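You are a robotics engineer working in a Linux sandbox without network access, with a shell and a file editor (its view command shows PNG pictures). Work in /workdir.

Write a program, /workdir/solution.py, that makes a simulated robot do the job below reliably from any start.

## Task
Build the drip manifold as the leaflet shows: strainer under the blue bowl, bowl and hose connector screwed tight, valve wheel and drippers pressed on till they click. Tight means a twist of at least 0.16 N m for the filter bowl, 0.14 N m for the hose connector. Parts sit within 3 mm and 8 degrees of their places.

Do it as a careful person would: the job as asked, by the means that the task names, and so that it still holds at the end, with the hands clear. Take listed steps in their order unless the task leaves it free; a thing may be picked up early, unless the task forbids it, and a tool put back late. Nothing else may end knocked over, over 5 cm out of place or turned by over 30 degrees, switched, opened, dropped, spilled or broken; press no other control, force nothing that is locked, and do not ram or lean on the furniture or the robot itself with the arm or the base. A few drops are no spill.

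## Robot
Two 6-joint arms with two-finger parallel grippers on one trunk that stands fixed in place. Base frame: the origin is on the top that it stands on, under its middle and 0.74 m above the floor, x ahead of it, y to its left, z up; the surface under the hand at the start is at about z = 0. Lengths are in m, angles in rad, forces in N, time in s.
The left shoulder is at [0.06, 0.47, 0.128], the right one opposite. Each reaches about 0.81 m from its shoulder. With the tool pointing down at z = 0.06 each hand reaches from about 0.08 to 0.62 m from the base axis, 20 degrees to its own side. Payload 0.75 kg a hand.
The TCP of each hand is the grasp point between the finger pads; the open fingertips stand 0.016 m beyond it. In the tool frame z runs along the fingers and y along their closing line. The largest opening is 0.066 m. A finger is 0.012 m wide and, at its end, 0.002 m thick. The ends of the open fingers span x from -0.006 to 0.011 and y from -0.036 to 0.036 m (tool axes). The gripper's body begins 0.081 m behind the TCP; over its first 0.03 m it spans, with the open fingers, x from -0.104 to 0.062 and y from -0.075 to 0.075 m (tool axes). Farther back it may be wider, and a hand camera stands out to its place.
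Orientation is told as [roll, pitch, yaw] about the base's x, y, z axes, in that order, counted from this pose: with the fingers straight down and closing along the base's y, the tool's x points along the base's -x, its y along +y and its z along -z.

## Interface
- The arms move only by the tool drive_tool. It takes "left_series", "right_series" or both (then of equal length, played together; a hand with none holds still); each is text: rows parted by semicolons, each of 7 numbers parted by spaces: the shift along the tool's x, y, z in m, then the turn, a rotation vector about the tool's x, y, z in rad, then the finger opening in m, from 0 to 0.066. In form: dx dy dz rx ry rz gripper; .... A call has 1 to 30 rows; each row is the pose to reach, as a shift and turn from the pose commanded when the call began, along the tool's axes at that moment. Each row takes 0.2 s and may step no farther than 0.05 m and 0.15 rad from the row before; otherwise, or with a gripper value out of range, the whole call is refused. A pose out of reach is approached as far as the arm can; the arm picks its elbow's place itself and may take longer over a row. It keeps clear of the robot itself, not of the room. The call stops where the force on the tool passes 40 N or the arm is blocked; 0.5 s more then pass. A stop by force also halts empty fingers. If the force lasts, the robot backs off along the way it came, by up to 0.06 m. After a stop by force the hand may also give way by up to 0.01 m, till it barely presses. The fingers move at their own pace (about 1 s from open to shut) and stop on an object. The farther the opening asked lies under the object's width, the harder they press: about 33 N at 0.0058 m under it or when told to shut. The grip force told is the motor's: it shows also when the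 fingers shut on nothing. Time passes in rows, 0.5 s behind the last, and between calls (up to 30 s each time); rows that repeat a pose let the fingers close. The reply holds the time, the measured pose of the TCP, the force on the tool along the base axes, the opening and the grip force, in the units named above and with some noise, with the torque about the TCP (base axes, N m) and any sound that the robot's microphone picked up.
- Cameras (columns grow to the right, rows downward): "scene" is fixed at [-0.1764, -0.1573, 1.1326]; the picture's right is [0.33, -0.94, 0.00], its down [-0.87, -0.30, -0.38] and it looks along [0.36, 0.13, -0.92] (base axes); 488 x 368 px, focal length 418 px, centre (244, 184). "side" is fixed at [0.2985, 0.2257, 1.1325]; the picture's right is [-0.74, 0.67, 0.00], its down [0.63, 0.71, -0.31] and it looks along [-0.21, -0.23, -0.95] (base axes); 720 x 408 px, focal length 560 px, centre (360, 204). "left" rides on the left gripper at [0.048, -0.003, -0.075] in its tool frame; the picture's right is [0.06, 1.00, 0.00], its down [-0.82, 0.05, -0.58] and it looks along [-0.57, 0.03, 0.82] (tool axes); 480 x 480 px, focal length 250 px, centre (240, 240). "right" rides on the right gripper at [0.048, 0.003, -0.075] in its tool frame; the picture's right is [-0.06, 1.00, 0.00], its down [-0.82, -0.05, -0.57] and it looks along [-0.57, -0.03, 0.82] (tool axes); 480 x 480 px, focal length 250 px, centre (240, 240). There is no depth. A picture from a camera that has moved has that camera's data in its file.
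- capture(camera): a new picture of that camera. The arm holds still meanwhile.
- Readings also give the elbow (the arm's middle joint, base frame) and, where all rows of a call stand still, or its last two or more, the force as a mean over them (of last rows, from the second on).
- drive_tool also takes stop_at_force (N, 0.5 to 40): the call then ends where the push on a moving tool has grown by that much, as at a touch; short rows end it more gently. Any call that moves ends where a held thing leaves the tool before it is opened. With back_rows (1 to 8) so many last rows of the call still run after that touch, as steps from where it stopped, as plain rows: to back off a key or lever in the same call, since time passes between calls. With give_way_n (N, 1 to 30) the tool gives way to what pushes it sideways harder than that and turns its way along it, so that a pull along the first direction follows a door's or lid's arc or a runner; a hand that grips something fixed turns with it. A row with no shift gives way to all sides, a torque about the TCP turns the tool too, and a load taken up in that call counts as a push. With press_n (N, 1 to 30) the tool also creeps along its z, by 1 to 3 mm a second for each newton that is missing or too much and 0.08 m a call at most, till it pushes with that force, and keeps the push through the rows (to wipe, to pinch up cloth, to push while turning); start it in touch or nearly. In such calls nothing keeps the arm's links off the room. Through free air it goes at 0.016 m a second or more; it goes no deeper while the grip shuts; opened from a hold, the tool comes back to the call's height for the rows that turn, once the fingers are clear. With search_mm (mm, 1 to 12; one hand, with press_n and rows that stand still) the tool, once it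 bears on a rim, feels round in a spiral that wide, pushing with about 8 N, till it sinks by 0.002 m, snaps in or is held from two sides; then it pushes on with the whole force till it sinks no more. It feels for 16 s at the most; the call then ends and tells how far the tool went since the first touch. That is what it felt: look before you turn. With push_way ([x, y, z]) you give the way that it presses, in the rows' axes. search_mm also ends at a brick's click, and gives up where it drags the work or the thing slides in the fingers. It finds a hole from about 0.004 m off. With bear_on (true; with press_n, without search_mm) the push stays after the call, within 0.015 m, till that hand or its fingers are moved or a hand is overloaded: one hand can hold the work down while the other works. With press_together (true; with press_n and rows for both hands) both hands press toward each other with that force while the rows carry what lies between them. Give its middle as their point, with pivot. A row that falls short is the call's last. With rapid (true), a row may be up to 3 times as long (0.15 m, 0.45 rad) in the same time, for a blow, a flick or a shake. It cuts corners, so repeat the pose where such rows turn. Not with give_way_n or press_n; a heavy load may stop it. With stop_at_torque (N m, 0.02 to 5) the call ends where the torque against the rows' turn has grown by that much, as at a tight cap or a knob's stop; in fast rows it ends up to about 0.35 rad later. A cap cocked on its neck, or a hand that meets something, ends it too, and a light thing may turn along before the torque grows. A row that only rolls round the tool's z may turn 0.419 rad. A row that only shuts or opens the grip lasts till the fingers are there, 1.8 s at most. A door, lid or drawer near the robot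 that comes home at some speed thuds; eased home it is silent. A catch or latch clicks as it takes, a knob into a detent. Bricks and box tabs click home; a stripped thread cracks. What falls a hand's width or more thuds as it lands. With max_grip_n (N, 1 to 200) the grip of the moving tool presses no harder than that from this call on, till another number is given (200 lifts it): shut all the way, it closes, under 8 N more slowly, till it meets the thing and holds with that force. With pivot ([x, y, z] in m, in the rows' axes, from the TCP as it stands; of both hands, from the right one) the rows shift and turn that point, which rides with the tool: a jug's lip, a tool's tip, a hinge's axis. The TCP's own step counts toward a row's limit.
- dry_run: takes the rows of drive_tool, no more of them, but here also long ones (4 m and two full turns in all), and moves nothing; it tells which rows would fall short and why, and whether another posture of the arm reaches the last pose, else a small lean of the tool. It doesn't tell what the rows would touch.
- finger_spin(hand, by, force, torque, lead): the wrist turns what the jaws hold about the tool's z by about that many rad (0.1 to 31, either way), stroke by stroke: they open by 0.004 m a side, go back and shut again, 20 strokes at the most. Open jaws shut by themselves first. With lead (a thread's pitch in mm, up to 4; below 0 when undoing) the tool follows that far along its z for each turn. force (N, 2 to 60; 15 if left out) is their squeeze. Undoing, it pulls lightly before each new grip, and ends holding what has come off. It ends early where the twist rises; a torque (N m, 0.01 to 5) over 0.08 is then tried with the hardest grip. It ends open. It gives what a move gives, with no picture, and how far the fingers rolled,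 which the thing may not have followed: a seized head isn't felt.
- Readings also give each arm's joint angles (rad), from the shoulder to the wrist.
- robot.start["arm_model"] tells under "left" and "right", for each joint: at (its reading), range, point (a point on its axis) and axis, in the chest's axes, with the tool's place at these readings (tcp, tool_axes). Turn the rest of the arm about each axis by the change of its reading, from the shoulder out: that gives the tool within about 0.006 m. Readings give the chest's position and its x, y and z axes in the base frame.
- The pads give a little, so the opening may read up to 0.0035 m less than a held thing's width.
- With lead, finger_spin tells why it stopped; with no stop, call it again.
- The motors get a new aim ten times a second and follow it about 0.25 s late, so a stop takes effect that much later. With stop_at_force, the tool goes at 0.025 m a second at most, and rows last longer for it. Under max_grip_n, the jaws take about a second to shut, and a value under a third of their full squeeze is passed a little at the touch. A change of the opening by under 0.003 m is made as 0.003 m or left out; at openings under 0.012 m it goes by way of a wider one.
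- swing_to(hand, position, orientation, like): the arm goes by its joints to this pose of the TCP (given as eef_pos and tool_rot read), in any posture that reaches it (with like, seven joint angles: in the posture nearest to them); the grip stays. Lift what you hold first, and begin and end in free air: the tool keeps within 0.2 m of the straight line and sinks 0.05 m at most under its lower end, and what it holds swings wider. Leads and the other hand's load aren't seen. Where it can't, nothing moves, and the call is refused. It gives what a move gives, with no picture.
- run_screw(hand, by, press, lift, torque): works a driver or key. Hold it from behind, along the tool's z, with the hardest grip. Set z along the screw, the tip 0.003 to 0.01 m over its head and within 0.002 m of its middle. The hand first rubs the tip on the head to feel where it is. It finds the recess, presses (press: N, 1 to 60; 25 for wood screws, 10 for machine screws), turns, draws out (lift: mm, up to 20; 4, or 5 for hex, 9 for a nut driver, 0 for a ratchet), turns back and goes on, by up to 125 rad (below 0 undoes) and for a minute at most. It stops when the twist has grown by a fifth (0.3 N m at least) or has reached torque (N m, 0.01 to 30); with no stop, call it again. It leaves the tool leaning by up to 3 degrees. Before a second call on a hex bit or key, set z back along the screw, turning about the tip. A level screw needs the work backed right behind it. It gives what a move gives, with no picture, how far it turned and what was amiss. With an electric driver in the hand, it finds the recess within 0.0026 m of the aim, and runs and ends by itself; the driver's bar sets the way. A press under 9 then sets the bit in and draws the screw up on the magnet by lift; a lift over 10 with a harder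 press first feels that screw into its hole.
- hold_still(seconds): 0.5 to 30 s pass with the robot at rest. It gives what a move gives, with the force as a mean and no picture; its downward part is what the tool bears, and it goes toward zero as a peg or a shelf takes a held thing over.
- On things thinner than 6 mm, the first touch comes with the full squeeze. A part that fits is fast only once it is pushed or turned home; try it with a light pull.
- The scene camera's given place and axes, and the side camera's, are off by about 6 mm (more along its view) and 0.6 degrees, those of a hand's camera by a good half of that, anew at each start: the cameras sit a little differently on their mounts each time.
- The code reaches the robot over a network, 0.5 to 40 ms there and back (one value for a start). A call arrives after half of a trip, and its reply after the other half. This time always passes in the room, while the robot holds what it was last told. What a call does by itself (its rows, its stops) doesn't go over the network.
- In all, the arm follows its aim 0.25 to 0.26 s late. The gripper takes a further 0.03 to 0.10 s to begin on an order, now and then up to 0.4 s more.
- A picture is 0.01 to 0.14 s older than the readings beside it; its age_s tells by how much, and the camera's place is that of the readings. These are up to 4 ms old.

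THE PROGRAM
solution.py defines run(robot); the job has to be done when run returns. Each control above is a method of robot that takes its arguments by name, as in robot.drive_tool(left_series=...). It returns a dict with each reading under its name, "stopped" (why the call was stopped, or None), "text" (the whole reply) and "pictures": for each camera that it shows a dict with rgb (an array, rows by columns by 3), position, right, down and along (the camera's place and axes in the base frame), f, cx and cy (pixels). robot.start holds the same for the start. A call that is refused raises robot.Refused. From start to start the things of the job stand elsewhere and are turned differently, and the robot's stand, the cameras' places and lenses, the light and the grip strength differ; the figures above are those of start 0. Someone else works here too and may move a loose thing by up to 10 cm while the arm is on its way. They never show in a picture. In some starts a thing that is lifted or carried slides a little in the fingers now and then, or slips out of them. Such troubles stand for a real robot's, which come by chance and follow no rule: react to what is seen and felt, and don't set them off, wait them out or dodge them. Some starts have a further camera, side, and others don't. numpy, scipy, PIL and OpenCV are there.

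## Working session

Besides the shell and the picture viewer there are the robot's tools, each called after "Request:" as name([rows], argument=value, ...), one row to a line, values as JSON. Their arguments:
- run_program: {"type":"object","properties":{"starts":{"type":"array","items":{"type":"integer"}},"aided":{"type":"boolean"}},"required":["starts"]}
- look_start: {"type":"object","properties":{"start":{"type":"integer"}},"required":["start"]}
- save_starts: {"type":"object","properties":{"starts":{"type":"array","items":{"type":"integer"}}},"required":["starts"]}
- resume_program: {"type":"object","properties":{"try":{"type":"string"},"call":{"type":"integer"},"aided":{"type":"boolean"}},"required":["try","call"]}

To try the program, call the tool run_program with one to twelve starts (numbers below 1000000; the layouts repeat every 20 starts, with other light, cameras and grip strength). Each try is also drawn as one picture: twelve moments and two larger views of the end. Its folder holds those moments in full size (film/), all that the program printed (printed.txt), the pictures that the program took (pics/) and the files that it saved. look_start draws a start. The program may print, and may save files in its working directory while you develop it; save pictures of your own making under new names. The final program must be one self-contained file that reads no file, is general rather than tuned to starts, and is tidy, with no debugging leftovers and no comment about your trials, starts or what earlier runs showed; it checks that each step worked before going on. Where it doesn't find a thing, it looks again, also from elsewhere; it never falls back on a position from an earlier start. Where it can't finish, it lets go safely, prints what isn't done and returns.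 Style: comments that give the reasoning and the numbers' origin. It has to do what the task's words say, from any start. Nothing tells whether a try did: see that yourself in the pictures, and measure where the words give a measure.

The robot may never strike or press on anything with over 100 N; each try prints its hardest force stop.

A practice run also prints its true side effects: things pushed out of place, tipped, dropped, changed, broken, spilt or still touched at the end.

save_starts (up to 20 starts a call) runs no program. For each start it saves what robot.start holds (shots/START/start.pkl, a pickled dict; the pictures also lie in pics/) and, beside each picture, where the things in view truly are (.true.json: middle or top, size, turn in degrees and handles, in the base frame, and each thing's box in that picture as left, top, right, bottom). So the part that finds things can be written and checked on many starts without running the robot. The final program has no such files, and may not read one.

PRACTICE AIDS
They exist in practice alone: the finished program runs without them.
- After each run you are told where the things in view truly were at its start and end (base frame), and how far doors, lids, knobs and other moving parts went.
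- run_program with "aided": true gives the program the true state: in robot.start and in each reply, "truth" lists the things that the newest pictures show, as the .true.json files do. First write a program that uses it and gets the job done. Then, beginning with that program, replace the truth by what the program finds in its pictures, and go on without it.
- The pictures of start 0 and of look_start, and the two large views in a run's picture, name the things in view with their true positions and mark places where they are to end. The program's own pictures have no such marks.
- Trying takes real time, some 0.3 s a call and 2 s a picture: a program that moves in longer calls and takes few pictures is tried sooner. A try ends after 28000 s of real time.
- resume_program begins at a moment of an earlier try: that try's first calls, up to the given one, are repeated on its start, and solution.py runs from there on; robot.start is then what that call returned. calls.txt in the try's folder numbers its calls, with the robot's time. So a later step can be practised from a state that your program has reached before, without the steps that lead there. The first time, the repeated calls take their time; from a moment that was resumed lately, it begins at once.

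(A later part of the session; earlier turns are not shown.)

```bash
cd /workdir && cat src/25_finding.py src/30_arm.py
```

```text
# ----------------------------------------------------------------------------------------------
# Finding things anywhere in a picture, roughly, by their colours.
# ----------------------------------------------------------------------------------------------

# Blueness, greenness and lightness (logarithms of ratios) beside the bench's own, and their spreads,
# as sampled in pictures of all cameras.
TONES = dict(bench=((0, 0, -0.1), (0.12, 0.06, 0.45)), slab=((-0.32, 0, 0.05), (0.1, 0.06, 0.28)),
             black=((-0.25, 0, -0.8), (0.13, 0.06, 0.38)), valve=((-0.25, 0, 0.1), (0.15, 0.15, 0.3)),
             wood=((-0.72, 0.085, 0.05), (0.17, 0.055, 0.4)), white=((-0.33, 0, 0.4), (0.1, 0.06, 0.18)),
             yellow=((-1.25, 0.32, 0), (0.3, 0.1, 0.45)), orange=((-1.4, 0.04, -0.4), (0.25, 0.09, 0.5)),
             red=((-1.25, -0.42, -0.45), (0.35, 0.17, 0.5)), green=((-0.25, 0.52, -0.35), (0.25, 0.17, 0.5)),
             blue=((0.58, 0, -0.3), (0.22, 0.1, 0.5)))


def tones(view):
    """The picture's tones beside the bench's, which is the bluest large area in front of the robot."""
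    if view.tones is None:
        red, green, blue = np.log(view.smooth + DARK).transpose(2, 0, 1)
        tone = np.dstack([blue - red, green - (red + blue) / 2, (red + green + blue) / 3])
        points = np.mgrid[-0.05:0.4:0.01, -0.4:0.4:0.01, 0:1].reshape(3, -1).T
        u, v = view.pixels(points[view.shows(points)]).round().astype(int).T
        sample = tone[v, u][np.abs(tone[v, u, 0] - 0.35) < 0.25]  # no camera's cast is stronger
        bench = (0.33, 0.02, 5.1)
        if len(sample) > 30:
            bench = np.median(sample[sample[:, 0] >= np.median(sample[:, 0])], 0)
        view.tones = (tone - bench).astype(np.float32)
    return view.tones


def unlikeness(tone, stuff):
    middle, spread = np.float32(TONES[stuff])
    return (((tone - middle) / spread) ** 2).sum(-1)


def shows_stuff(view, stuff):
    """The pixels that are more like this stuff than like any other. White shades into grey."""
    if view.nearest is None:
        view.nearest = np.argmin([unlikeness(tones(view), name) for name in TONES], 0)
    names = ("white", "slab", "valve") if stuff == "white" else (stuff,)
    return np.isin(view.nearest, [list(TONES).index(name) for name in names]) & (view.hidden == 0)


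def border(body, grow):
    """Points round the top face of a body's first box, so much outside (or inside) its edge."""
    middle, half, _ = body.boxes[0]
    u, v = np.linspace(-1, 1, 10), np.linspace(-1, 1, 6)
    ring = [(a, s) for a in u for s in (-1, 1)] + [(s, b) for b in v for s in (-1, 1)]
    return middle + np.c_[ring * (half[:2] + grow), np.full(len(ring), half[2])]


def landmarks(body):
    """Groups of points of a large thing, each with the tone that it should show."""
    stuff = dict(manifold="slab", board="wood", leaflet="white")[body.name]
    groups = [(stuff, border(body, -0.008)), ("bench", border(body, 0.012))]
    if body.name == "manifold":  # the light valve and the wide dark filter head tell its ends apart
        ring = np.c_[np.cos(np.arange(8) * np.pi / 4), np.sin(np.arange(8) * np.pi / 4), np.zeros(8)]
        pipe = [(u, 0, 52) for u in (-160, -145, -60, -50, 10, 30, 50, 70, 115, 135, 155)]
        groups += [("black", MM * np.array(pipe)), ("valve", MM * (9 * ring + (VALVE, 0, 62))),
                   ("black", MM * (17 * ring + (FILTER, 0, 60)))]
    return groups


def find_large(view, body):
    """Where on the bench the body's landmarks fit the view best, and how well (0 to 1): a swarm of
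    guesses at x, y and yaw, of which the best are scattered ever less."""
    rng = np.random.default_rng(0)
    groups = [(np.exp(-0.4 * unlikeness(tones(view), stuff)), placed(body.rest, points))
              for stuff, points in landmarks(body)]
    swarm = rng.uniform((-0.6, -0.55, -np.pi), (0.65, 0.55, np.pi), (30000, 3))
    swarm = swarm[view.shows(swarm * (1, 1, 0), -60)]
    if len(swarm) < 100:
        return 0.0, None
    distance = np.linalg.norm(swarm[:, :2].mean(0) - view.pose[:2, 3]) + view.pose[2, 3]
    for blur in (0.012, 0.008, 0.005, 0.003, 0.002, 0.001):
        cos, sin = np.cos(swarm[:, 2:]), np.sin(swarm[:, 2:])
        score = np.ones(len(swarm))
        for like, (x, y, z) in ((like, points.T) for like, points in groups):
            points = np.dstack([swarm[:, :1] + cos * x - sin * y, swarm[:, 1:2] + sin * x + cos * y, 0 * cos + z])
            soft = cv2.GaussianBlur(np.where(view.hidden, 0.3, like), (0, 0), blur * view.focal / distance)
            seen = cv2.remap(soft, view.pixels(points).astype(np.float32), None, cv2.INTER_LINEAR, borderValue=0.3)
            score *= seen.mean(1)
        if body.name == "leaflet":  # it is set up to be read from the robot's place
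            score *= swarm[:, 1] * cos[:, 0] > swarm[:, 0] * sin[:, 0]
        best = swarm[np.argsort(-score)[:150]]
        scatter = rng.standard_normal((3000, 3)) * blur * (1.5, 1.5, 10) * rng.random((3000, 1))
        scatter[::4, 2] += np.pi
        swarm = np.vstack([best, np.tile(best, (20, 1)) + scatter])
    x, y, yaw = best[0]
    return score.max() ** (1 / len(groups)), frame((x, y, 0), turn(yaw * UP)) @ body.rest


def silhouette(view, part, others=()):
    """A grid of pixels round a part, and at which of them its own colour should show."""
    middle = placed(part.pose, part.height / 2 * UP)
    size = 1.3 * np.hypot(part.radius, part.height / 2) * view.focal / max(view.local(middle)[2], 0.03)
    pixels = (view.pixels(middle) + size * np.mgrid[-1:1:30j, -1:1:30j].reshape(2, -1).T).round().astype(int)
    pixels = pixels[((pixels >= 0) & (pixels < view.rgb.shape[1::-1])).all(1)]
    pixels = pixels[view.hidden[pixels[:, 1], pixels[:, 0]] == 0]
    _, stuff, owner = cast(view.pose[:3, 3], view.rays(pixels), *solids([part, *others]))
    return pixels, (owner == 0) & (stuff == STUFF[part.colour])


def colour_share(view, part, others):
    """What share of the part shows its colour where it is thought to be; None if it is out of sight."""
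    pixels, own = silhouette(view, part, others)
    if own.sum() < 40 or not view.shows(placed(part.pose, part.height / 2 * UP), -10):
        return None
    return shows_stuff(view, part.colour)[pixels[own, 1], pixels[own, 0]].mean()


def blobs(view, part, others):
    """Patches of a part's colour and size that the other things do not explain, each as a mask, its
    middle pixel and the height of what lies under it."""
    mask = cv2.morphologyEx(shows_stuff(view, part.colour).astype(np.uint8), cv2.MORPH_OPEN, np.ones((3, 3)))
    eye, (v, u) = view.pose[:3, 3], np.nonzero(mask[::3, ::3])
    if not len(u):
        return
    rays = view.rays(3.0 * np.c_[u, v])
    distance, stuff, owner = (np.concatenate(column) for column in zip(*(
        cast(eye, rays[i:i + 2000], *solids(others)) for i in range(0, len(rays), 2000))))
    like = [STUFF[part.colour], STUFF["white"]] + [STUFF[name] for name in (
        ("slab", "valve", "steel", "barb", "black", "mesh") if part.colour == "white" else ("brass",))]
    explained = np.zeros_like(mask)
    explained[3 * v, 3 * u] = np.isin(stuff, like) | (distance > 1.5 * eye[2] + 0.25)
    mask[cv2.dilate(explained, np.ones((7, 7))) > 0] = 0
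    join = int(0.014 * view.focal / eye[2]) if part.colour == "yellow" else 2  # across the strainer's mesh
    count, labels = cv2.connectedComponents(cv2.dilate(mask, np.ones((join + 1, join + 1))))
    for label in range(1, count):
        patch = (labels == label) & (mask > 0)
        middle = np.mean(np.nonzero(patch), 1)[::-1]
        ray = view.rays(middle[None])
        depth = cast(eye, ray, *solids([body for body in others if body.boxes]))[0][0]
        area = patch.sum() * (depth / view.focal) ** 2
        if 0.25 < area / (np.pi * part.radius ** 2) < 7 and patch.sum() > 8:
            yield patch, middle, (eye + depth * ray[0])[2]


def resting_poses(view, part, patch, middle, ground):
    """The ways in which the part may rest at a patch, each with how well it covers it, best first."""
    ways = [(np.eye(3), part.height / 2)]
    if part.body_height > 0.9 * part.height:  # it has a flat top to stand on
        ways.append((turn((np.pi, 0, 0)), part.height / 2))
    ways += [(turn(yaw * UP) @ turn((0, np.pi / 2, 0)), part.radius) for yaw in np.arange(16) * np.pi / 8]
    found = []
    for axes, height in ways:
        aim = middle
        for _ in range(2):  # the second time with its own middle pixel on the patch's
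            part.pose = frame(view.on_level(aim, ground + height) - axes[:, 2] * part.height / 2, axes)
            pixels, own = silhouette(view, part)
            aim = aim + middle - pixels[own].mean(0) if own.any() else aim
        shown = patch[pixels[:, 1], pixels[:, 0]]
        found.append(((own & shown).sum() / max((own | shown).sum(), 1), part.pose))
    part.pose = None
    return sorted(found, key=lambda entry: -entry[0])


# ----------------------------------------------------------------------------------------------
# An arm: where its hand truly is, and how to bring it somewhere in spite of friction.
# ----------------------------------------------------------------------------------------------

class Setback(Exception):
    """A step has not worked; the job goes on from what is seen then."""


JOINTS = [0, 1, 3, 4, 5, 6]  # the readings list seven joints, of which the third is fixed

# Spread of what the readings don't know of an arm. The task gives "some millimetres and 2 to 6
# degrees"; comparing camera poses with readings shows most of that to be offsets of the joints.
ARM_ERRORS = np.r_[0.02, 0.02, 0.02, 0.04, 0.035, 0.03,  # joint offsets
                   0.004, 0.004, 0.004, 0.008, 0.008,  # shift and tilt of the foot
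                   0.0004, 0.0004, 0.0004, 0.005, 0.005, 0.003,  # what is left of the camera's mount
                   0.03, 0.03, 0.03]  # sag of shoulder, elbow and wrist for each m of overhang
STIFFNESS = np.array([310, 310, 280, 130, 130, 130])  # N m / rad, from pressing on the bench
PLAY = np.r_[[0.0004] * 3, [0.003] * 3]  # what that model leaves from one pose to the next


def eased(rows):
    """Shares of a way that start and end gently; the last is held for a row, to come to rest."""
    u = np.minimum(np.arange(1, rows + 2) / rows, 1)
    return u * u * (3 - 2 * u)


class Chain:
    """The arm's kinematics, as robot.start gives them."""

    def __init__(self, model, chest):
        self.zero = np.array(model["at"])[JOINTS]
        self.limits = np.array(model["range"])[JOINTS]
        self.points = placed(chest, np.array(model["point"])[JOINTS])
        self.axes = unit(np.array(model["axis"])[JOINTS] @ chest[:3, :3].T)
        self.tool = chest @ frame(model["tcp"], Rotation.from_matrix(np.transpose(model["tool_axes"])).as_matrix())
        self.shoulder = self.points[1]

    def forward(self, q):
        """The tool's pose, and a point on each joint's axis and that axis."""
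        R, t = np.eye(3), np.zeros(3)
        points, axes = np.empty((6, 3)), np.empty((6, 3))
        for j in range(6):
            points[j], axes[j] = R @ self.points[j] + t, R @ self.axes[j]
            R = R @ turn(self.axes[j] * (q[j] - self.zero[j]))
            t = points[j] - R @ self.points[j]
        return frame(t, R) @ self.tool, points, axes

    def jacobian(self, q):
        tool, points, axes = self.forward(q)
        return np.vstack([np.cross(axes, tool[:3, 3] - points).T, axes.T])


class Arm:
    def __init__(self, robot, side):
        self.robot, self.side = robot, side
        start = robot.start
        chest = frame(start["chest position"], Rotation.from_matrix(np.transpose(start["chest axes"])).as_matrix())
        self.chain = Chain(start["arm_model"][side], chest)
        self.errors = np.zeros(len(ARM_ERRORS))
        self.bias = np.zeros(6)  # what the last picture showed beyond the model
        self.mount = None  # the camera in the tool frame
        self.held = None
        self.snaps = 0  # how many have been heard during this arm's moves
        self.opening = FULLY_OPEN
        self.read(start)
        # The arm is commanded in joint aims: aim = wanted reading + offset + friction * falling.
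        # A joint at rest sits in the middle of its friction, with the upper arm sagging a little.
        self.falling = np.full(6, 0.5)
        self.aim = self.q + (0, -0.0115, -0.0065, 0, 0, 0)
        self.offset = self.aim - self.q - self.lead(self.q, self.falling)

    def read(self, reply):
        self.reply = reply
        self.width = reply[self.side + "_width"]
        self.force = np.array(reply.get(self.side + "_mean force", reply[self.side + "_wrist_force"]))
        axes = Rotation.from_euler("xyz", reply[self.side + "_tool_rot"]).as_matrix() @ FINGERS_DOWN
        self.reading = frame(reply[self.side + "_eef_pos"], axes)
        self.twist = -axes[:, 2] @ reply[self.side + "_moment"]  # only the last joint's friction is in this
        # Angles are told in steps of 0.1 degree but the position to 0.1 mm, so all are combined.
        q = np.array(reply[self.side + "_joint angles"])[JOINTS]
        weight = np.array([8, 8, 8, 1, 1, 1])
        slope = np.vstack([weight[:, None] * self.chain.jacobian(q), np.eye(6)])
        gap = np.r_[weight * twist_to(self.chain.forward(q)[0], self.reading), np.zeros(6)]
        self.q = q + np.linalg.lstsq(slope, gap, rcond=None)[0]

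    def modelled(self, q, errors=None):
        errors = self.errors if errors is None else errors
        tool, points, axes = self.chain.forward(q)
        overhang = -np.cross(axes, placed(tool, (0, 0, -0.11)) - points)[:, 2]
        true_q = q + errors[:6]
        true_q[[1, 2, 4]] += errors[17:] * overhang[[1, 2, 4]]
        foot = frame(self.chain.shoulder)
        foot = twisted(foot, np.r_[errors[6:11], 0]) @ inverse(foot)
        return foot @ self.chain.forward(true_q)[0] @ twisted(np.eye(4), errors[11:17])

    def pose_at(self, q):
        return twisted(self.modelled(q), self.bias)

    @property
    def pose(self):
        return self.pose_at(self.q)

    def reach(self, position):
        return np.linalg.norm((position - self.chain.shoulder)[:2])

    def joints_for(self, pose, near=None):
        """The readings at which the hand truly has this pose, or None if it is out of reach."""
        if near is None:  # elbow up, facing the place, wrist turned the short way
            facing = heading(pose[:3, 3] - 0.2 * pose[:3, 2] - self.chain.shoulder)
            roll = wrapped(heading(pose[:3, 1]) - np.pi / 2 - facing)
            near = np.array([facing * self.chain.axes[0, 2], 0, 1.9, 0, 1.25, -roll * self.chain.axes[0, 2]])
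        q = np.array(near)
        for _ in range(25):
            gap = twist_to(self.pose_at(q), pose)
            if np.abs(gap).max() < 2e-5:
                inside = (q > self.chain.limits[:, 0] + 0.06) & (q < self.chain.limits[:, 1] - 0.06)
                return q if inside.all() else None
            step = np.linalg.lstsq(self.chain.jacobian(q), gap, rcond=1e-3)[0]
            q += step / max(1, np.abs(step).max() / 0.5)
        return None

    def lead(self, q, falling):
        """How much lower a joint's aim has to lie for it to slide toward smaller angles. These are
        the least widths of friction seen in slow sweeps; the shoulder's grows with its load."""
        reach = self.reach(placed(self.chain.forward(q)[0], (0, 0, -0.1)))
        return -falling * np.array([0.002, 0.004 + 0.06 * reach, 0.009, 0, 0.005, 0.003])

    def send(self, aims, **options):
        """One drive_tool call through these joint aims, with the present opening."""
        start = inverse(self.chain.forward(self.aim)[0])
        rows = []
        for aim in aims:
            step = start @ self.chain.forward(aim)[0]
            rows.append(" ".join(f"{v:.6f}" for v in (*step[:3, 3], *rotvec(step[:3, :3]), self.opening)))
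        try:
            reply = self.robot.drive_tool(**{self.side + "_series": "; ".join(rows)}, **options)
        except self.robot.Refused as refusal:
            raise Setback(f"the robot refused a move: {refusal}")
        self.snaps += any("snap" in line or "click" in line for line in reply["text"].splitlines() if "heard" in line)
        self.aim = np.array(aims[-1])
        self.read(reply)
        if "commanded pose is now the measured one" in reply["text"]:
            self.aim = self.q.copy()
        return reply

    def follow(self, path, push=None, **options):
        """Drives through joint angles, a row each.

        Without a push the move is to touch nothing, and what it leaves undone goes into the offset, so
        that a joint that sticks is urged harder the next time. With a push (N, downward) each joint's
        aim lies beyond its place by just the torque that this takes, so that nothing pushes sideways."""
        last, aims = self.q, [self.aim]
        for q in path:
            moves = np.abs(q - last) > 0.001
            self.falling = np.where(moves, q < last, self.falling)
            last = np.where(moves, q, last)
            aim = q + self.offset + self.lead(q, self.falling) - (push or 0) * self.chain.jacobian(q)[2] / STIFFNESS
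            rows = int(self.rows_between(aims[-1], aim)) + 1
            aims += list(np.linspace(aims[-1], aim, rows + 1)[1:])
        for first in range(1, len(aims), 30):
            reply = self.send(aims[first:first + 30], **options)
            if reply["stopped"]:
                raise Setback(reply["stopped"])
        if push is None:
            self.offset = self.aim - self.q - self.lead(self.q, self.falling)
        return reply

    def rows_between(self, start, end):
        """A row may step 0.05 m and 0.15 rad; a tenth is kept in hand."""
        twist = twist_to(self.chain.forward(start)[0], self.chain.forward(end)[0])
        return max(np.linalg.norm(twist[:3]) / 0.045, np.linalg.norm(twist[3:]) / 0.135)

    def swing(self, start, end):
        """Rows from one set of joint angles to another, easing in and out."""
        marks = np.linspace(start, end, 5)
        rows = int(np.ceil(1.7 * sum(map(self.rows_between, marks, marks[1:])))) + 1
        return start + np.outer(eased(rows), end - start)

    def glide(self, pose, step=0.025, **options):
        """Drives along the straight line to a pose."""
        start, path = self.pose, [self.q]
        twist = twist_to(start, pose)
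        for u in eased(int(1.5 * max(np.linalg.norm(twist[:3]) / step, np.linalg.norm(twist[3:]) / 0.1)) + 1):
            q = self.joints_for(twisted(start, u * twist), path[-1])
            path += [] if q is None else [q]  # at the end of the reach, the middle of a line may lie beyond it
        if q is None:
            raise Setback("the place is out of reach")
        return self.follow(path[1:], **options)

    def lowered(self, q, point, height):
        """The joint angles after the shoulder alone has brought a point of the hand to a height."""
        q = q.copy()
        for _ in range(2):
            place = placed(self.pose_at(q), point)
            q[1] += (place[2] - height) / self.reach(place)
        return q

    def hover(self, pose, point, above, within=0.0005):
        """Brings the hand to where a turn of the shoulder alone lowers its point onto the pose.

        A joint breaks away by 3 to 7 mrad at the least, so the long links are left as soon as they are
        near and the last millimetre is made up by the wrist. Returns the sideways miss."""
        goal = placed(pose, point)
        wanted = self.joints_for(pose, self.q)
        if wanted is None:
            raise Setback("the place is out of reach")
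        wanted = self.lowered(wanted, point, goal[2] + above)
        for attempt in range(12):
            landed = self.lowered(self.q, point, goal[2])
            miss = (goal - placed(self.pose_at(landed), point))[:2]
            step = wanted - self.q
            off = np.abs(step) > (0.004, max(0.4 * above, 0.0015) / self.reach(goal), 0.006, 0.015, 0.015, 0.02)
            if off.any() and attempt < 5:
                step[np.abs(step) < 0.002] = 0
                step[1] *= off[1] or step[1] > 0
            elif np.linalg.norm(miss) > within and attempt < 11:
                tool, points, axes = self.chain.forward(landed)
                swing = np.cross(axes[3:5], placed(tool, point) - points[3:5])[:, :2].T
                step = np.r_[0, 0, 0, np.clip(np.linalg.solve(swing, miss), -0.02, 0.02), 0]
            else:
                return np.linalg.norm(miss)
            self.follow([self.q + step] * 2)

    def mean_twist(self):
        """A reading scatters by 0.02 N m; four of them halve that."""
        twists = [self.twist]
        for _ in range(3):
            self.read(self.robot.hold_still(seconds=0.5))
            twists.append(self.twist)
        return np.mean(twists)

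    def jaws(self, opening, **options):
        self.opening = opening
        return self.send([self.aim], **options)
```

```bash
cd /workdir && cat src/35_clearance.py src/40_world.py src/45_plans.py
```

```text
# ----------------------------------------------------------------------------------------------
# Clearance. The robot does not keep clear of the room, so every way is checked beforehand, with
# the arm as a chain of balls (x, y, z, radius).
# ----------------------------------------------------------------------------------------------

# The hand in its tool frame (mm): rail, camera, the block opposite it, motor and wrist. The
# finger's y counts from its pad. Taken from the task's figures and from pictures of the hand.
HAND_BALLS = MM * np.array([(0, y, -97, 22) for y in (-56, -28, 0, 28, 56)] + [
    (50, 0, -82, 20), (25, 0, -110, 24), (-97, 0, -112, 28), (-62, 0, -122, 24),
    (0, 0, -135, 36), (0, 0, -170, 34), (0, 0, -210, 36)])
FINGER_BALLS = MM * np.array([(-2, 2, 13.5, 2.5), (3.5, 2, 13.5, 2.5), (9, 2, 13.5, 2.5), (-3, 4, 4, 4), (7, 5, 4, 5),
                              (-7, 6, -10, 6), (8, 9, -10, 8), (-12, 9, -27, 8), (11, 15, -27, 10),
                              (-17, 12, -46, 11), (13, 19, -46, 14), (0, 15, -68, 18)])
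LINK_RADIUS = 0.035
SIDE_LIMIT = 0.59  # the arms' feet end this far to either side


def stand_body(arms):
    """The robot's camera mast and the feet of its arms."""
    cones = lathe("black", [(0, 54), (50, 54), (50, 42), (112, 42)])
    cones += lathe("black", [(0, 30), (600, 30)], (0, 0, 100), unit(np.array([-0.35, 0, 1])))
    for arm in arms:
        foot = arm.chain.shoulder * (1, 1, 0) / MM
        cones += lathe("black", [(0, 104), (12, 104), (12, 68), (80, 68), (80, 48), (160, 48)], foot)
    body = Body("stand", cones)
    body.pose = np.eye(4)
    return body


def placed_balls(pose, balls):
    return np.c_[placed(pose, balls[:, :3]), balls[:, 3]]


def hand_balls(opening):
    """The rest of the hand, with 5 mm for the doubt about its shape, and then the fingers."""
    finger = FINGER_BALLS + (0, opening / 2, 0, 0)
    return np.vstack([HAND_BALLS + (0, 0, 0, 0.005), finger, finger * (1, -1, 1, 1)])


def link_balls(arm, q):
    """Five balls of the upper arm, from above its foot to its bend, and six of the forearm."""
    _, joints, axes = arm.chain.forward(q)
    bend = joints[1] + turn(-0.2 * axes[1]) @ (joints[2] - joints[1])
    points = np.vstack([np.linspace(joints[1], bend, 9)[4:], np.linspace(joints[2], joints[4], 7)[:-1]])
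    return np.c_[points, np.full(len(points), LINK_RADIUS)]


def part_balls(part, pose):
    """Balls round the rims of a part."""
    angle = np.arange(8) * np.pi / 4
    rims = [(part.radius - 0.003) * np.c_[np.cos(angle), np.sin(angle), 0 * angle] + z * UP
            for z in (0.003, part.body_height - 0.003)]
    points = placed(pose, np.vstack([*rims, (part.height - 0.003) * UP]))
    return np.c_[points, np.full(len(points), 0.003)]


def gap_to_solids(balls, cones, boxes):
    """The least distance of the balls from the solids and the bench; below zero where they cut in."""
    def outside(*beyond):
        beyond = np.stack(beyond)
        return np.linalg.norm(np.maximum(beyond, 0), axis=0) + np.minimum(beyond.max(0), 0)

    offset = balls[:, None, :3] - cones[:, :3]
    z = (offset * cones[:, 3:6]).sum(2)
    r = np.sqrt(np.maximum((offset ** 2).sum(2) - z ** 2, 0))
    gaps = [balls[:, 2], outside(r - cones[:, [7, 9]].max(1), cones[:, 6] - z, z - cones[:, 8]).min(1, initial=1)]
    gaps += [outside(*(np.abs((balls[:, :3] - middle) @ R) - half).T) for R, middle, half, _, _ in boxes]
    return (np.min(gaps, 0) - balls[:, 3]).min()


def gap_between(some, others):
    return (np.linalg.norm(some[:, None, :3] - others[:, :3], axis=2) - some[:, 3:] - others[:, 3]).min()


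class Clearance:
    """The least gap between an arm, with what it carries, and all else that is known. With an opening
    it is for a plan: the hand is taken as empty, and the other arm will have made way."""

    def __init__(self, world, arm, but=(), opening=None):
        self.arm = arm
        bodies = world.bodies(but=[arm.held, world.other(arm).held if opening else None, *but])
        self.cones, boxes = solids(bodies)
        # The leaflet's place, and the other arm's, are known to 20 mm.
        self.boxes = [(R, middle, half + 0.02 * (bodies[i] is world.leaflet), stuff, i)
                      for R, middle, half, stuff, i in boxes]
        # An elbow swings out behind its foot when the hand works close by. At the manifold's far end it
        # has to; on the board's side it is kept in, since the bench may end at a wall there.
        for side in (-1, 1) if world.board.pose is None else [np.sign(world.board.position[1])]:
            self.boxes.append((np.eye(3), np.array([0, side * (SIDE_LIMIT + 1), 0]), np.ones(3), 0, 0))
        self.hand, self.others = hand_balls(opening or max(arm.opening, arm.width)), None
        if opening is None:
            other = world.other(arm)
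            self.others = np.vstack([placed_balls(other.pose, hand_balls(FULLY_OPEN)), link_balls(other, other.q)])
            if arm.held:
                self.hand = np.vstack([self.hand, part_balls(arm.held, arm.held.in_hand)])

    def of_balls(self, balls):
        gap = gap_to_solids(balls, self.cones, self.boxes)
        return gap if self.others is None else min(gap, gap_between(balls, self.others) - 0.02)

    def of_hand(self, pose):
        return self.of_balls(placed_balls(pose, self.hand))

    def __call__(self, q):
        hand, links = placed_balls(self.arm.pose_at(q), self.hand), link_balls(self.arm, q)
        return min(self.of_balls(np.vstack([hand, links])), gap_between(hand, links[:5]))


# ----------------------------------------------------------------------------------------------
# What is known of the bench. One Kalman filter holds both arms' errors and the places of the
# manifold and the board; each hand picture that shows one of the two improves all of them.
# ----------------------------------------------------------------------------------------------

class World:
    ROUGH = np.array([0.015, 0.015, 0.05])  # x, y and yaw of a thing found by its colours

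    def __init__(self, robot):
        self.robot = robot
        self.arms = [Arm(robot, "left"), Arm(robot, "right")]
        self.manifold, self.board = self.fixtures = manifold_body(), board_body()
        self.leaflet, self.stand = leaflet_body(), stand_body(self.arms)
        self.parts = parts_in_order()
        self.scores = {}  # how well each large thing was seen when it was found
        self.wide_views = []
        # Square root of the covariance: the arms' errors, then x, y and yaw of each fixture.
        self.spread = np.diag(np.r_[ARM_ERRORS, ARM_ERRORS, self.ROUGH, self.ROUGH])
        for arm in self.arms:
            self.find_mount(arm, robot.start["pictures"][arm.side])

    def find_mount(self, arm, picture):
        """The camera sits some mm off its given place; the fingers' outline in its picture tells where."""
        view = View(picture)
        view.pose = inverse(arm.reading) @ view.pose
        spread = np.diag([0.0035, 0.003, 0.005, 0.004, 0.003, 0.004])
        fit = Fit(view, [view], spread, lambda: finger_outline(view, np.eye(4), arm.width), tries=3)
        arm.mount = view.pose
        return fit.matches()[1]

    def bodies(self, but=()):
        for arm in self.arms:
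            if arm.held:
                arm.held.pose = arm.pose @ arm.held.in_hand
        for part in self.parts:
            if part.on_manifold is not None:
                part.pose = self.manifold.pose @ part.on_manifold
        return [body for body in (*self.fixtures, self.leaflet, self.stand, *self.parts)
                if body.pose is not None and body not in but]

    def ground(self, position):
        """The height of the bench, board or slab at a place."""
        flat = solids([body for body in self.fixtures if body.pose is not None])[1]
        return 1 - cast(np.r_[position[:2], 1], -UP[None], np.zeros((0, 12)), flat)[0][0]

    # ------------------------------------------------------------------ the large things

    def find_large(self, view, bodies):
        for body in bodies:
            score, pose = find_large(view, body)
            if score > max(self.scores.get(body, 0), 0.55):  # chance patterns score up to 0.55
                self.scores[body], body.pose = score, pose

    def loosen(self, fixture, doubt):
        """Allows for a fixture having moved by about so much."""
        first = 2 * len(ARM_ERRORS) + 3 * self.fixtures.index(fixture)
        extra = np.zeros(len(self.spread))
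        extra[first:first + 3] = doubt * self.ROUGH / self.ROUGH[0]
        self.spread = np.linalg.cholesky(self.spread @ self.spread.T + np.diag(extra ** 2 + 1e-14))

    def fixed_views(self):
        cameras = [name for name in ("scene", "side") if name in self.robot.start["pictures"]]
        return [View(self.robot.capture(camera=name)["pictures"][name]) for name in cameras]

    def hand_view(self, arm):
        view = View(self.robot.capture(camera=arm.side)["pictures"][arm.side])
        tool = arm.modelled(arm.q)
        view.pose = tool @ arm.mount
        view.hide_fingers(tool, arm.width)
        return view

    def look(self, arm):
        """Takes a hand picture and corrects the arm by it; view.located tells whether that worked.
        A fixture that is not where it was is looked for anew."""
        view = self.hand_view(arm)
        astray = self.register(arm, view)
        if astray:
            before = [fixture.pose for fixture in self.fixtures], self.spread
            for fixture in astray:
                self.loosen(fixture, 0.015)
            if self.register(arm, view):
                for fixture in astray:
                    self.scores[fixture] = 0
                self.find_large(view, astray)
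                if self.register(arm, view) and not view.located:
                    (self.manifold.pose, self.board.pose), self.spread = before
        return view

    def register(self, arm, view):
        """Fits the fixtures' outlines to a hand picture; returns those that are plainly elsewhere."""
        tool = arm.modelled(arm.q)
        view.pose = tool @ arm.mount
        n = len(ARM_ERRORS)
        own = self.arms.index(arm) * n + np.arange(n)
        # Twists of manifold, board and camera for each unknown of the filter and of this pose's play.
        effect = np.zeros((18, len(self.spread) + 6))
        effect[[0, 1, 5, 6, 7, 11], 2 * n + np.arange(6)] = 1
        for i, nudge in zip(own, 1e-5 * np.eye(n)):
            effect[12:, i] = twist_to(view.pose, arm.modelled(arm.q, arm.errors + nudge) @ arm.mount) / 1e-5
        effect[12:, -6:] = np.eye(6)
        effect[12:15, -3:] = np.cross(np.eye(3), view.pose[:3, 3] - tool[:3, 3]).T
        spread = np.c_[effect[:, :-6] @ self.spread, effect[:, -6:] * PLAY]

        def predict():
            if arm.held:
                arm.held.pose = view.pose @ inverse(arm.mount) @ arm.held.in_hand
            return outline(view, self.fixtures, others)

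        others = self.bodies(but=self.fixtures)
        fit = view.fit = Fit(view, [*self.fixtures, view], spread, predict)
        astray = [fixture for i, fixture in enumerate(self.fixtures)
                  if (fit.edges.owner == i).sum() > 80 and fit.matches(i)[1] < 0.4]
        count, share = fit.matches()
        view.located = count >= 30 and share > 0.5
        if view.located:
            change = self.spread @ fit.values[:-6]
            for i, each in enumerate(self.arms):
                each.errors = each.errors + change[i * n:(i + 1) * n]
            self.spread = self.spread @ np.linalg.cholesky(fit.covariance[:-6, :-6])
            arm.bias = twist_to(arm.modelled(arm.q), view.pose @ inverse(arm.mount))
        else:
            fit.undo()
            arm.bias = np.zeros(6)
        return astray

    # ------------------------------------------------------------------ the parts

    def fit_part(self, view, part, spread):
        """Fits a part's outline; the fit is kept only if most of its edges and its colour are there."""
        others = self.bodies(but=[part])
        fit = Fit(view, [part], spread, lambda: outline(view, [part], others, 0.0012))
        count, share = fit.matches()
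        fit.accepted = count >= 12 and share > 0.5 and (colour_share(view, part, others) or 0) > 0.45
        if not fit.accepted:
            fit.undo()
        return fit

    def see_resting(self, view, part, doubt=0.004):
        """A standing part can only have shifted; a lying one may also have turned and dipped."""
        spread = np.eye(6)[:, :3] * (doubt, doubt, 0.0004)
        if abs(part.axis[2]) < 0.8:
            lever, across = -part.axis * part.body_height / 2, unit(np.cross(UP, part.axis))
            spread = np.c_[spread, 0.2 * np.r_[np.cross(UP, lever), UP], 0.1 * np.r_[np.cross(across, lever), across]]
        return self.fit_part(view, part, spread)

    def see_held(self, view, arm, doubt=1.0):
        """Between the pads a part can slide and swing, but hardly shift or lean toward one of them."""
        part, tool = arm.held, arm.pose
        self.bodies()
        x, y, z = tool[:3, :3].T
        lever = part.position - placed(tool, PINCH)
        spread = np.c_[np.r_[x, 0 * x] * 0.002 * doubt, np.r_[y, 0 * y] * 0.0005, np.r_[z, 0 * z] * 0.002 * doubt,
                       np.r_[np.cross(y, lever), y] * 0.04 * doubt, np.r_[np.cross(x, lever), x] * 0.015]
        fit = self.fit_part(view, part, spread)
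        part.in_hand = inverse(tool) @ part.pose
        return fit

    def see_seated(self, view, part):
        """On its seat a part may stand higher or lower, and a little aslant."""
        self.bodies()
        fit = self.fit_part(view, part, np.eye(6)[:, :5] * (0.0007, 0.0007, 0.003, 0.03, 0.03))
        part.on_manifold = inverse(self.manifold.pose) @ part.pose
        return fit

    def find_part(self, view, part):
        """Looks for a part all over a picture; part.pose stays None if it is not there."""
        part.pose, found = None, []
        for blob in blobs(view, part, self.bodies()):
            poses = resting_poses(view, part, *blob)
            standing = [entry for entry in poses if entry[1][2, 2] > 0.9]
            for cover, pose in standing + [entry for entry in poses[:3] if entry is not standing[0]]:
                part.pose = frame(pose[:3, 3] + (self.ground(pose[:3, 3]) - blob[2]) * UP, pose[:3, :3])
                if cover > 0.4 and self.on_bench(part.position):
                    fit = self.see_resting(view, part)
                    count, share = fit.matches()
                    # Parts stand unless they have fallen, which settles close calls.
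                    found.append((cover + share * fit.accepted + 0.15 * (part.axis[2] > 0.9), part.pose))
        part.pose = max(found, key=lambda entry: entry[0])[1] if found else None

    def review_parts(self, view, but=None):
        """Checks on the loose parts that a picture should show, and looks for all that are missing."""
        loose = [part for part in self.parts if part.state == "loose" and part is not but]
        for part in loose:
            if part.pose is not None and np.linalg.norm(part.position - view.pose[:3, 3]) < 0.35:
                if not self.see_resting(view, part).accepted:
                    share = colour_share(view, part, self.bodies(but=[part]))
                    if share is not None and share < 0.25:
                        part.lose()
        for part in loose:
            if part.pose is None:
                self.find_part(view, part)

    def on_bench(self, position):
        return -0.25 < position[0] < 0.6 and abs(position[1]) < SIDE_LIMIT

    def bare_bench(self, position, radius):
        """Whether wide pictures have shown the bench's own colour, or a known thing, all round a place."""
        angle = np.arange(12) * np.pi / 6
        points = position * (1, 1, 0) + radius * np.c_[np.cos(angle), np.sin(angle), 0 * angle]
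        bare = np.zeros(len(points), bool)
        for view, mask in self.wide_views:
            seen = view.shows(points)
            u, v = view.pixels(points[seen]).round().astype(int).T
            bare[seen] |= mask[v, u]
        things = solids([*self.fixtures, self.stand])
        return all(gap_to_solids(np.r_[point + 0.02 * UP, 0.0199][None], *things) < 0 for point in points[~bare])

    def other(self, arm):
        return self.arms[1 - self.arms.index(arm)]


# ----------------------------------------------------------------------------------------------
# Plans: which hand takes a part, how, where it puts it, and by which way it goes there.
# ----------------------------------------------------------------------------------------------

YAWS = np.arange(24) * np.pi / 12
LEANS = (0, 0.15, -0.15, 0.3, -0.3, 0.45, -0.45, 0.6, -0.6, 0.7, -0.7, -0.8)
MOST_SLANT = dict(stand=0.3, screw=0, press=0.3)  # with which a part can still be fitted
FAR = 0.61  # from the shoulder; an upright hand reaches 0.58 m, a leaning one a little farther
STRETCHED = 0.6  # least bend of the elbow


def standing(part):
    return part.axis[2] > 0.8


def slant(in_hand):
    """The angle between the fingers and the axis of what they hold."""
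    return np.arccos(np.clip(-in_hand[2, 2], -1, 1))


def approach_opening(part):
    return min(FULLY_OPEN, part.grip_width + 0.022)


def release_opening(part):
    return part.grip_width + 0.014


def raised(arm, q, height, outward=0.0):
    """Joint angles for the hand above its place, and so many times as far outward. At the end of its
    reach it is lifted by the shoulder alone."""
    pose = arm.pose_at(q)
    if pose[2, 3] >= height:
        return q
    way = UP + outward * unit((pose[:3, 3] - arm.chain.shoulder) * (1, 1, 0))
    above = arm.joints_for(shifted(pose, (height - pose[2, 3]) * way), q)
    return above if above is not None and above[2] > STRETCHED else arm.lowered(q, (0, 0, 0), height)


class Planner:
    def __init__(self, world):
        self.world = world

    def route(self, arm, goal):
        """The legs of the lowest way up, across and down that keeps 20 mm clear, but for near its ends."""
        gap = Clearance(self.world, arm)
        ends = [(arm.pose_at(q)[:3, 3], gap(q) - 0.002) for q in (arm.q, goal)]

        def shortfall(q):
            place = arm.pose_at(q)[:3, 3]
            return min(0.02, *(room + 0.15 * np.linalg.norm(place - end) for end, room in ends)) - gap(q)

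        def above(q, height):
            """Close to the shoulder, going straight up swings the elbow back; going outward too does not."""
            ways = [raised(arm, q, height, outward) for outward in (0, 0.5, 1)]
            return next((way for way in ways if shortfall(way) <= 0), ways[-1])

        found = []
        for aside in ([], [arm.joints_for(self.parking(arm))]):
            for height in (0, 0.1, 0.13, 0.16, 0.2, 0.25, 0.31):
                stops = [arm.q, above(arm.q, height), *aside, above(goal, height), goal]
                legs = [arm.swing(a, b) for a, b in zip(stops, stops[1:]) if a is not b]
                found.append((max(map(shortfall, np.vstack(legs))), legs))
                if found[-1][0] <= 0:
                    return legs
        worst, legs = min(found, key=lambda entry: entry[0])
        if worst > 0.01:
            raise Setback("there is no clear way")
        return legs

    def parking(self, arm):
        """Where a hand waits: on its own side, and higher than the leaflet's top."""
        side = np.sign(arm.chain.shoulder[1])
        return frame((0.28, 0.36 * side, 0.3), tool_axes(-0.6 * side))

    def lookouts(self, arm):
        """Poses from which a hand sees its half of the bench: from above, and then aslant from four sides,
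        since the top of a part may glare, or another thing may hide it."""
        side = np.sign(arm.chain.shoulder[1])
        poses = [frame((x, y * side, z), tool_axes(yaw * side, lean)) for x, y, z, yaw, lean in (
            (0.16, 0.25, 0.29, -1.55, 0.4), (0.3, 0.2, 0.24, 3.1, 0), (0.16, 0.08, 0.26, 1.2, 0),
            (0.1, 0.22, 0.26, 0, 0), (0.1, 0.22, 0.26, -2.8, 0))]
        gap = Clearance(self.world, arm, opening=FULLY_OPEN)
        return [pose for pose in poses for q in [arm.joints_for(pose)] if q is not None and gap(q) > 0.015]

    def choose(self, arm, options, gap, limit=np.inf):
        """The best of some (awkwardness, pose) as (cost, pose), or None. A pose is judged 15 mm above
        its place, where the ground no longer counts; every mm of room less than that costs as much as
        a lean of 4 degrees."""
        best = None
        for cost, pose in sorted(options, key=lambda entry: entry[0]):
            if cost >= limit:
                break
            low = shifted(pose, 0.015 * UP)
            room = min(gap.of_hand(low), gap.of_hand(pose) + 0.013, gap.of_hand(shifted(pose, 0.05 * UP)))
            q = arm.joints_for(low) if room > 0.002 and cost + 150 * (0.015 - room) < limit else None
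            if q is not None and q[2] > STRETCHED and min(gap(q), gap(raised(arm, q, pose[2, 3] + 0.055))) > 0.002:
                cost += 150 * max(0.015 - min(room, gap(q)), 0) + 2 * max(1 - q[2], 0)
                if cost < limit:
                    limit, _ = best = cost, pose
        return best

    def askew(self, arm, pose):
        """A hand is handiest with its camera looking away from the shoulder."""
        return 0.2 * abs(wrapped(heading(pose[:3, 1]) - np.pi / 2 - heading(pose[:3, 3] - arm.chain.shoulder)))

    def grip_pose(self, part, axes, ground):
        """The pads on the part's grip, or as near as leaves 3.5 mm under the fingertips' corners."""
        pose = frame(placed(part.pose, part.grip_height * UP) - axes @ PINCH, axes)
        return shifted(pose, max(ground + 0.0035 - placed(pose, FINGER[2:4])[:, 2].min(), 0) * UP)

    def grip(self, arm, part, most_lean=1.0, limit=np.inf):
        """How to take a part, with the fingers as nearly along its axis as can be."""
        yaws = YAWS if abs(part.axis[2]) > 0.8 else heading(part.axis) + np.array([0, np.pi])
        ground = self.world.ground(placed(part.pose, part.grip_height * UP))
        poses = [self.grip_pose(part, tool_axes(yaw, lean), ground)
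                 for yaw in yaws for lean in LEANS if abs(lean) <= most_lean]
        options = [(self.askew(arm, pose) + 2 * slant(inverse(pose) @ part.pose), pose) for pose in poses]
        return self.choose(arm, options, Clearance(self.world, arm, [part], approach_opening(part)), limit)

    def placing(self, arm, part, in_hand, pose, limit=np.inf):
        """How to hold the hand so that a part has this pose, turned any way about the upright."""
        poses = [twisted(pose, np.r_[0, 0, 0, yaw * UP]) @ inverse(in_hand) for yaw in YAWS]
        gap = Clearance(self.world, arm, [part], release_opening(part))
        return self.choose(arm, [(self.askew(arm, pose), pose) for pose in poses], gap, limit)

    def seat(self, part):
        return self.world.manifold.pose @ frame(part.seat)

    def stroke(self, arm, part):
        """How far back (below 0) and forth the open hand can turn round a seated part: 1.5 rad at most."""
        gap = Clearance(self.world, arm, [part], release_opening(part))
        lowest, ends = shifted(arm.pose, (part.seat[2] - part.position[2]) * UP), []
        for step in (-0.1, 0.1):
            angle, q = 0, arm.q
            while abs(angle) < 1.45:
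                q = arm.joints_for(spun(lowest, part.position, angle + step), q)
                if q is None or gap(q) < 0.004:
                    break
                angle += step
            ends.append(angle)
        return ends

    def fitters(self, part):
        """The arms that can work upright above a part's seat, the nearer first."""
        above = placed(self.seat(part), (part.grip_height + 0.03) * UP)
        near, far = sorted(self.world.arms, key=lambda arm: arm.reach(above))
        q = far.joints_for(frame(above, tool_axes(heading(above - far.chain.shoulder))))
        return [near, far] if q is not None and q[2] > STRETCHED + 0.25 else [near]

    def fitting_grip(self, part, limit):
        """The best (cost, arm, pose) that takes a standing part so that it can be fitted, or None."""
        best = None
        for arm in self.fitters(part):
            if arm.reach(part.position) < FAR:
                grip = self.grip(arm, part, MOST_SLANT[part.fit], limit)
                if grip:
                    limit, _, _ = best = grip[0], arm, grip[1]
        return best

    def fetch(self, part):
        """The arm that takes a loose part next, and its pose."""
        best = self.fitting_grip(part, 2.5) if standing(part) else None
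        if best is None:
            grips = [(grip[0] + arm.reach(part.position), arm, grip[1])
                     for arm in self.world.arms for grip in [self.grip(arm, part)] if grip]
            if not grips:
                raise Setback("no hand can get at it")
            best = min(grips, key=lambda entry: entry[0])
        return best[1:]

    def spots(self, arm, part):
        """Free places on the bench or the board as (cost, position), the handiest first."""
        world, fitters = self.world, self.fitters(part)
        things = solids(world.bodies(but=[part, world.board]))
        hand, found = arm.pose[:2, 3], []
        for spot in np.mgrid[0.0:0.45:0.015, -0.4:0.41:0.015, 0:1].reshape(3, -1).T:
            reach = max(arm.reach(spot), min(each.reach(spot) for each in fitters))
            beyond_board = (np.abs(placed(inverse(world.board.pose), spot)) - world.board.boxes[0][1])[:2].max()
            if 0.28 < reach < FAR and abs(beyond_board) > part.radius + 0.006 and arm.reach(spot) > 0.2:
                spot = spot + (beyond_board < 0) * BOARD_TOP * MM * UP
                room = gap_to_solids(np.r_[spot + 0.07 * UP, 0][None], *things)
                free = gap_to_solids(np.r_[spot + 0.035 * UP, 0][None], *things) > 0.0349
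                if free and (beyond_board < 0 or world.bare_bench(spot, 0.04)):
                    cost = 6 * max(reach - 0.52, 0) + 15 * (0.07 - room) + np.linalg.norm(spot[:2] - hand)
                    found.append((cost, spot))
        return sorted(found, key=lambda entry: entry[0])

    def relay(self, arm, part, in_hand):
        """Where to stand a part so that it can be taken and fitted, as its pose and the hand's. One
        that is held upside down is laid on its side instead."""
        rest = np.eye(4)
        if slant(in_hand) > 2:
            rest = frame(part.radius * UP, turn(np.pi / 2 * unit(np.cross(in_hand[2, :3], UP))))
        spots, part, best, limit = self.spots(arm, part), copy.copy(part), None, 6.0
        for cost, spot in spots[:60]:
            part.pose = shifted(rest, spot)
            put = self.placing(arm, part, in_hand, part.pose, limit - cost)
            take = put and (self.fitting_grip(part, min(limit - cost - put[0], 2)) if standing(part) else (0,))
            if take:
                limit, best = cost + put[0] + take[0] - 0.1, (part.pose, put[1])
        if best is None:
            raise Setback("there is no free place to put it down")
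        return best
```

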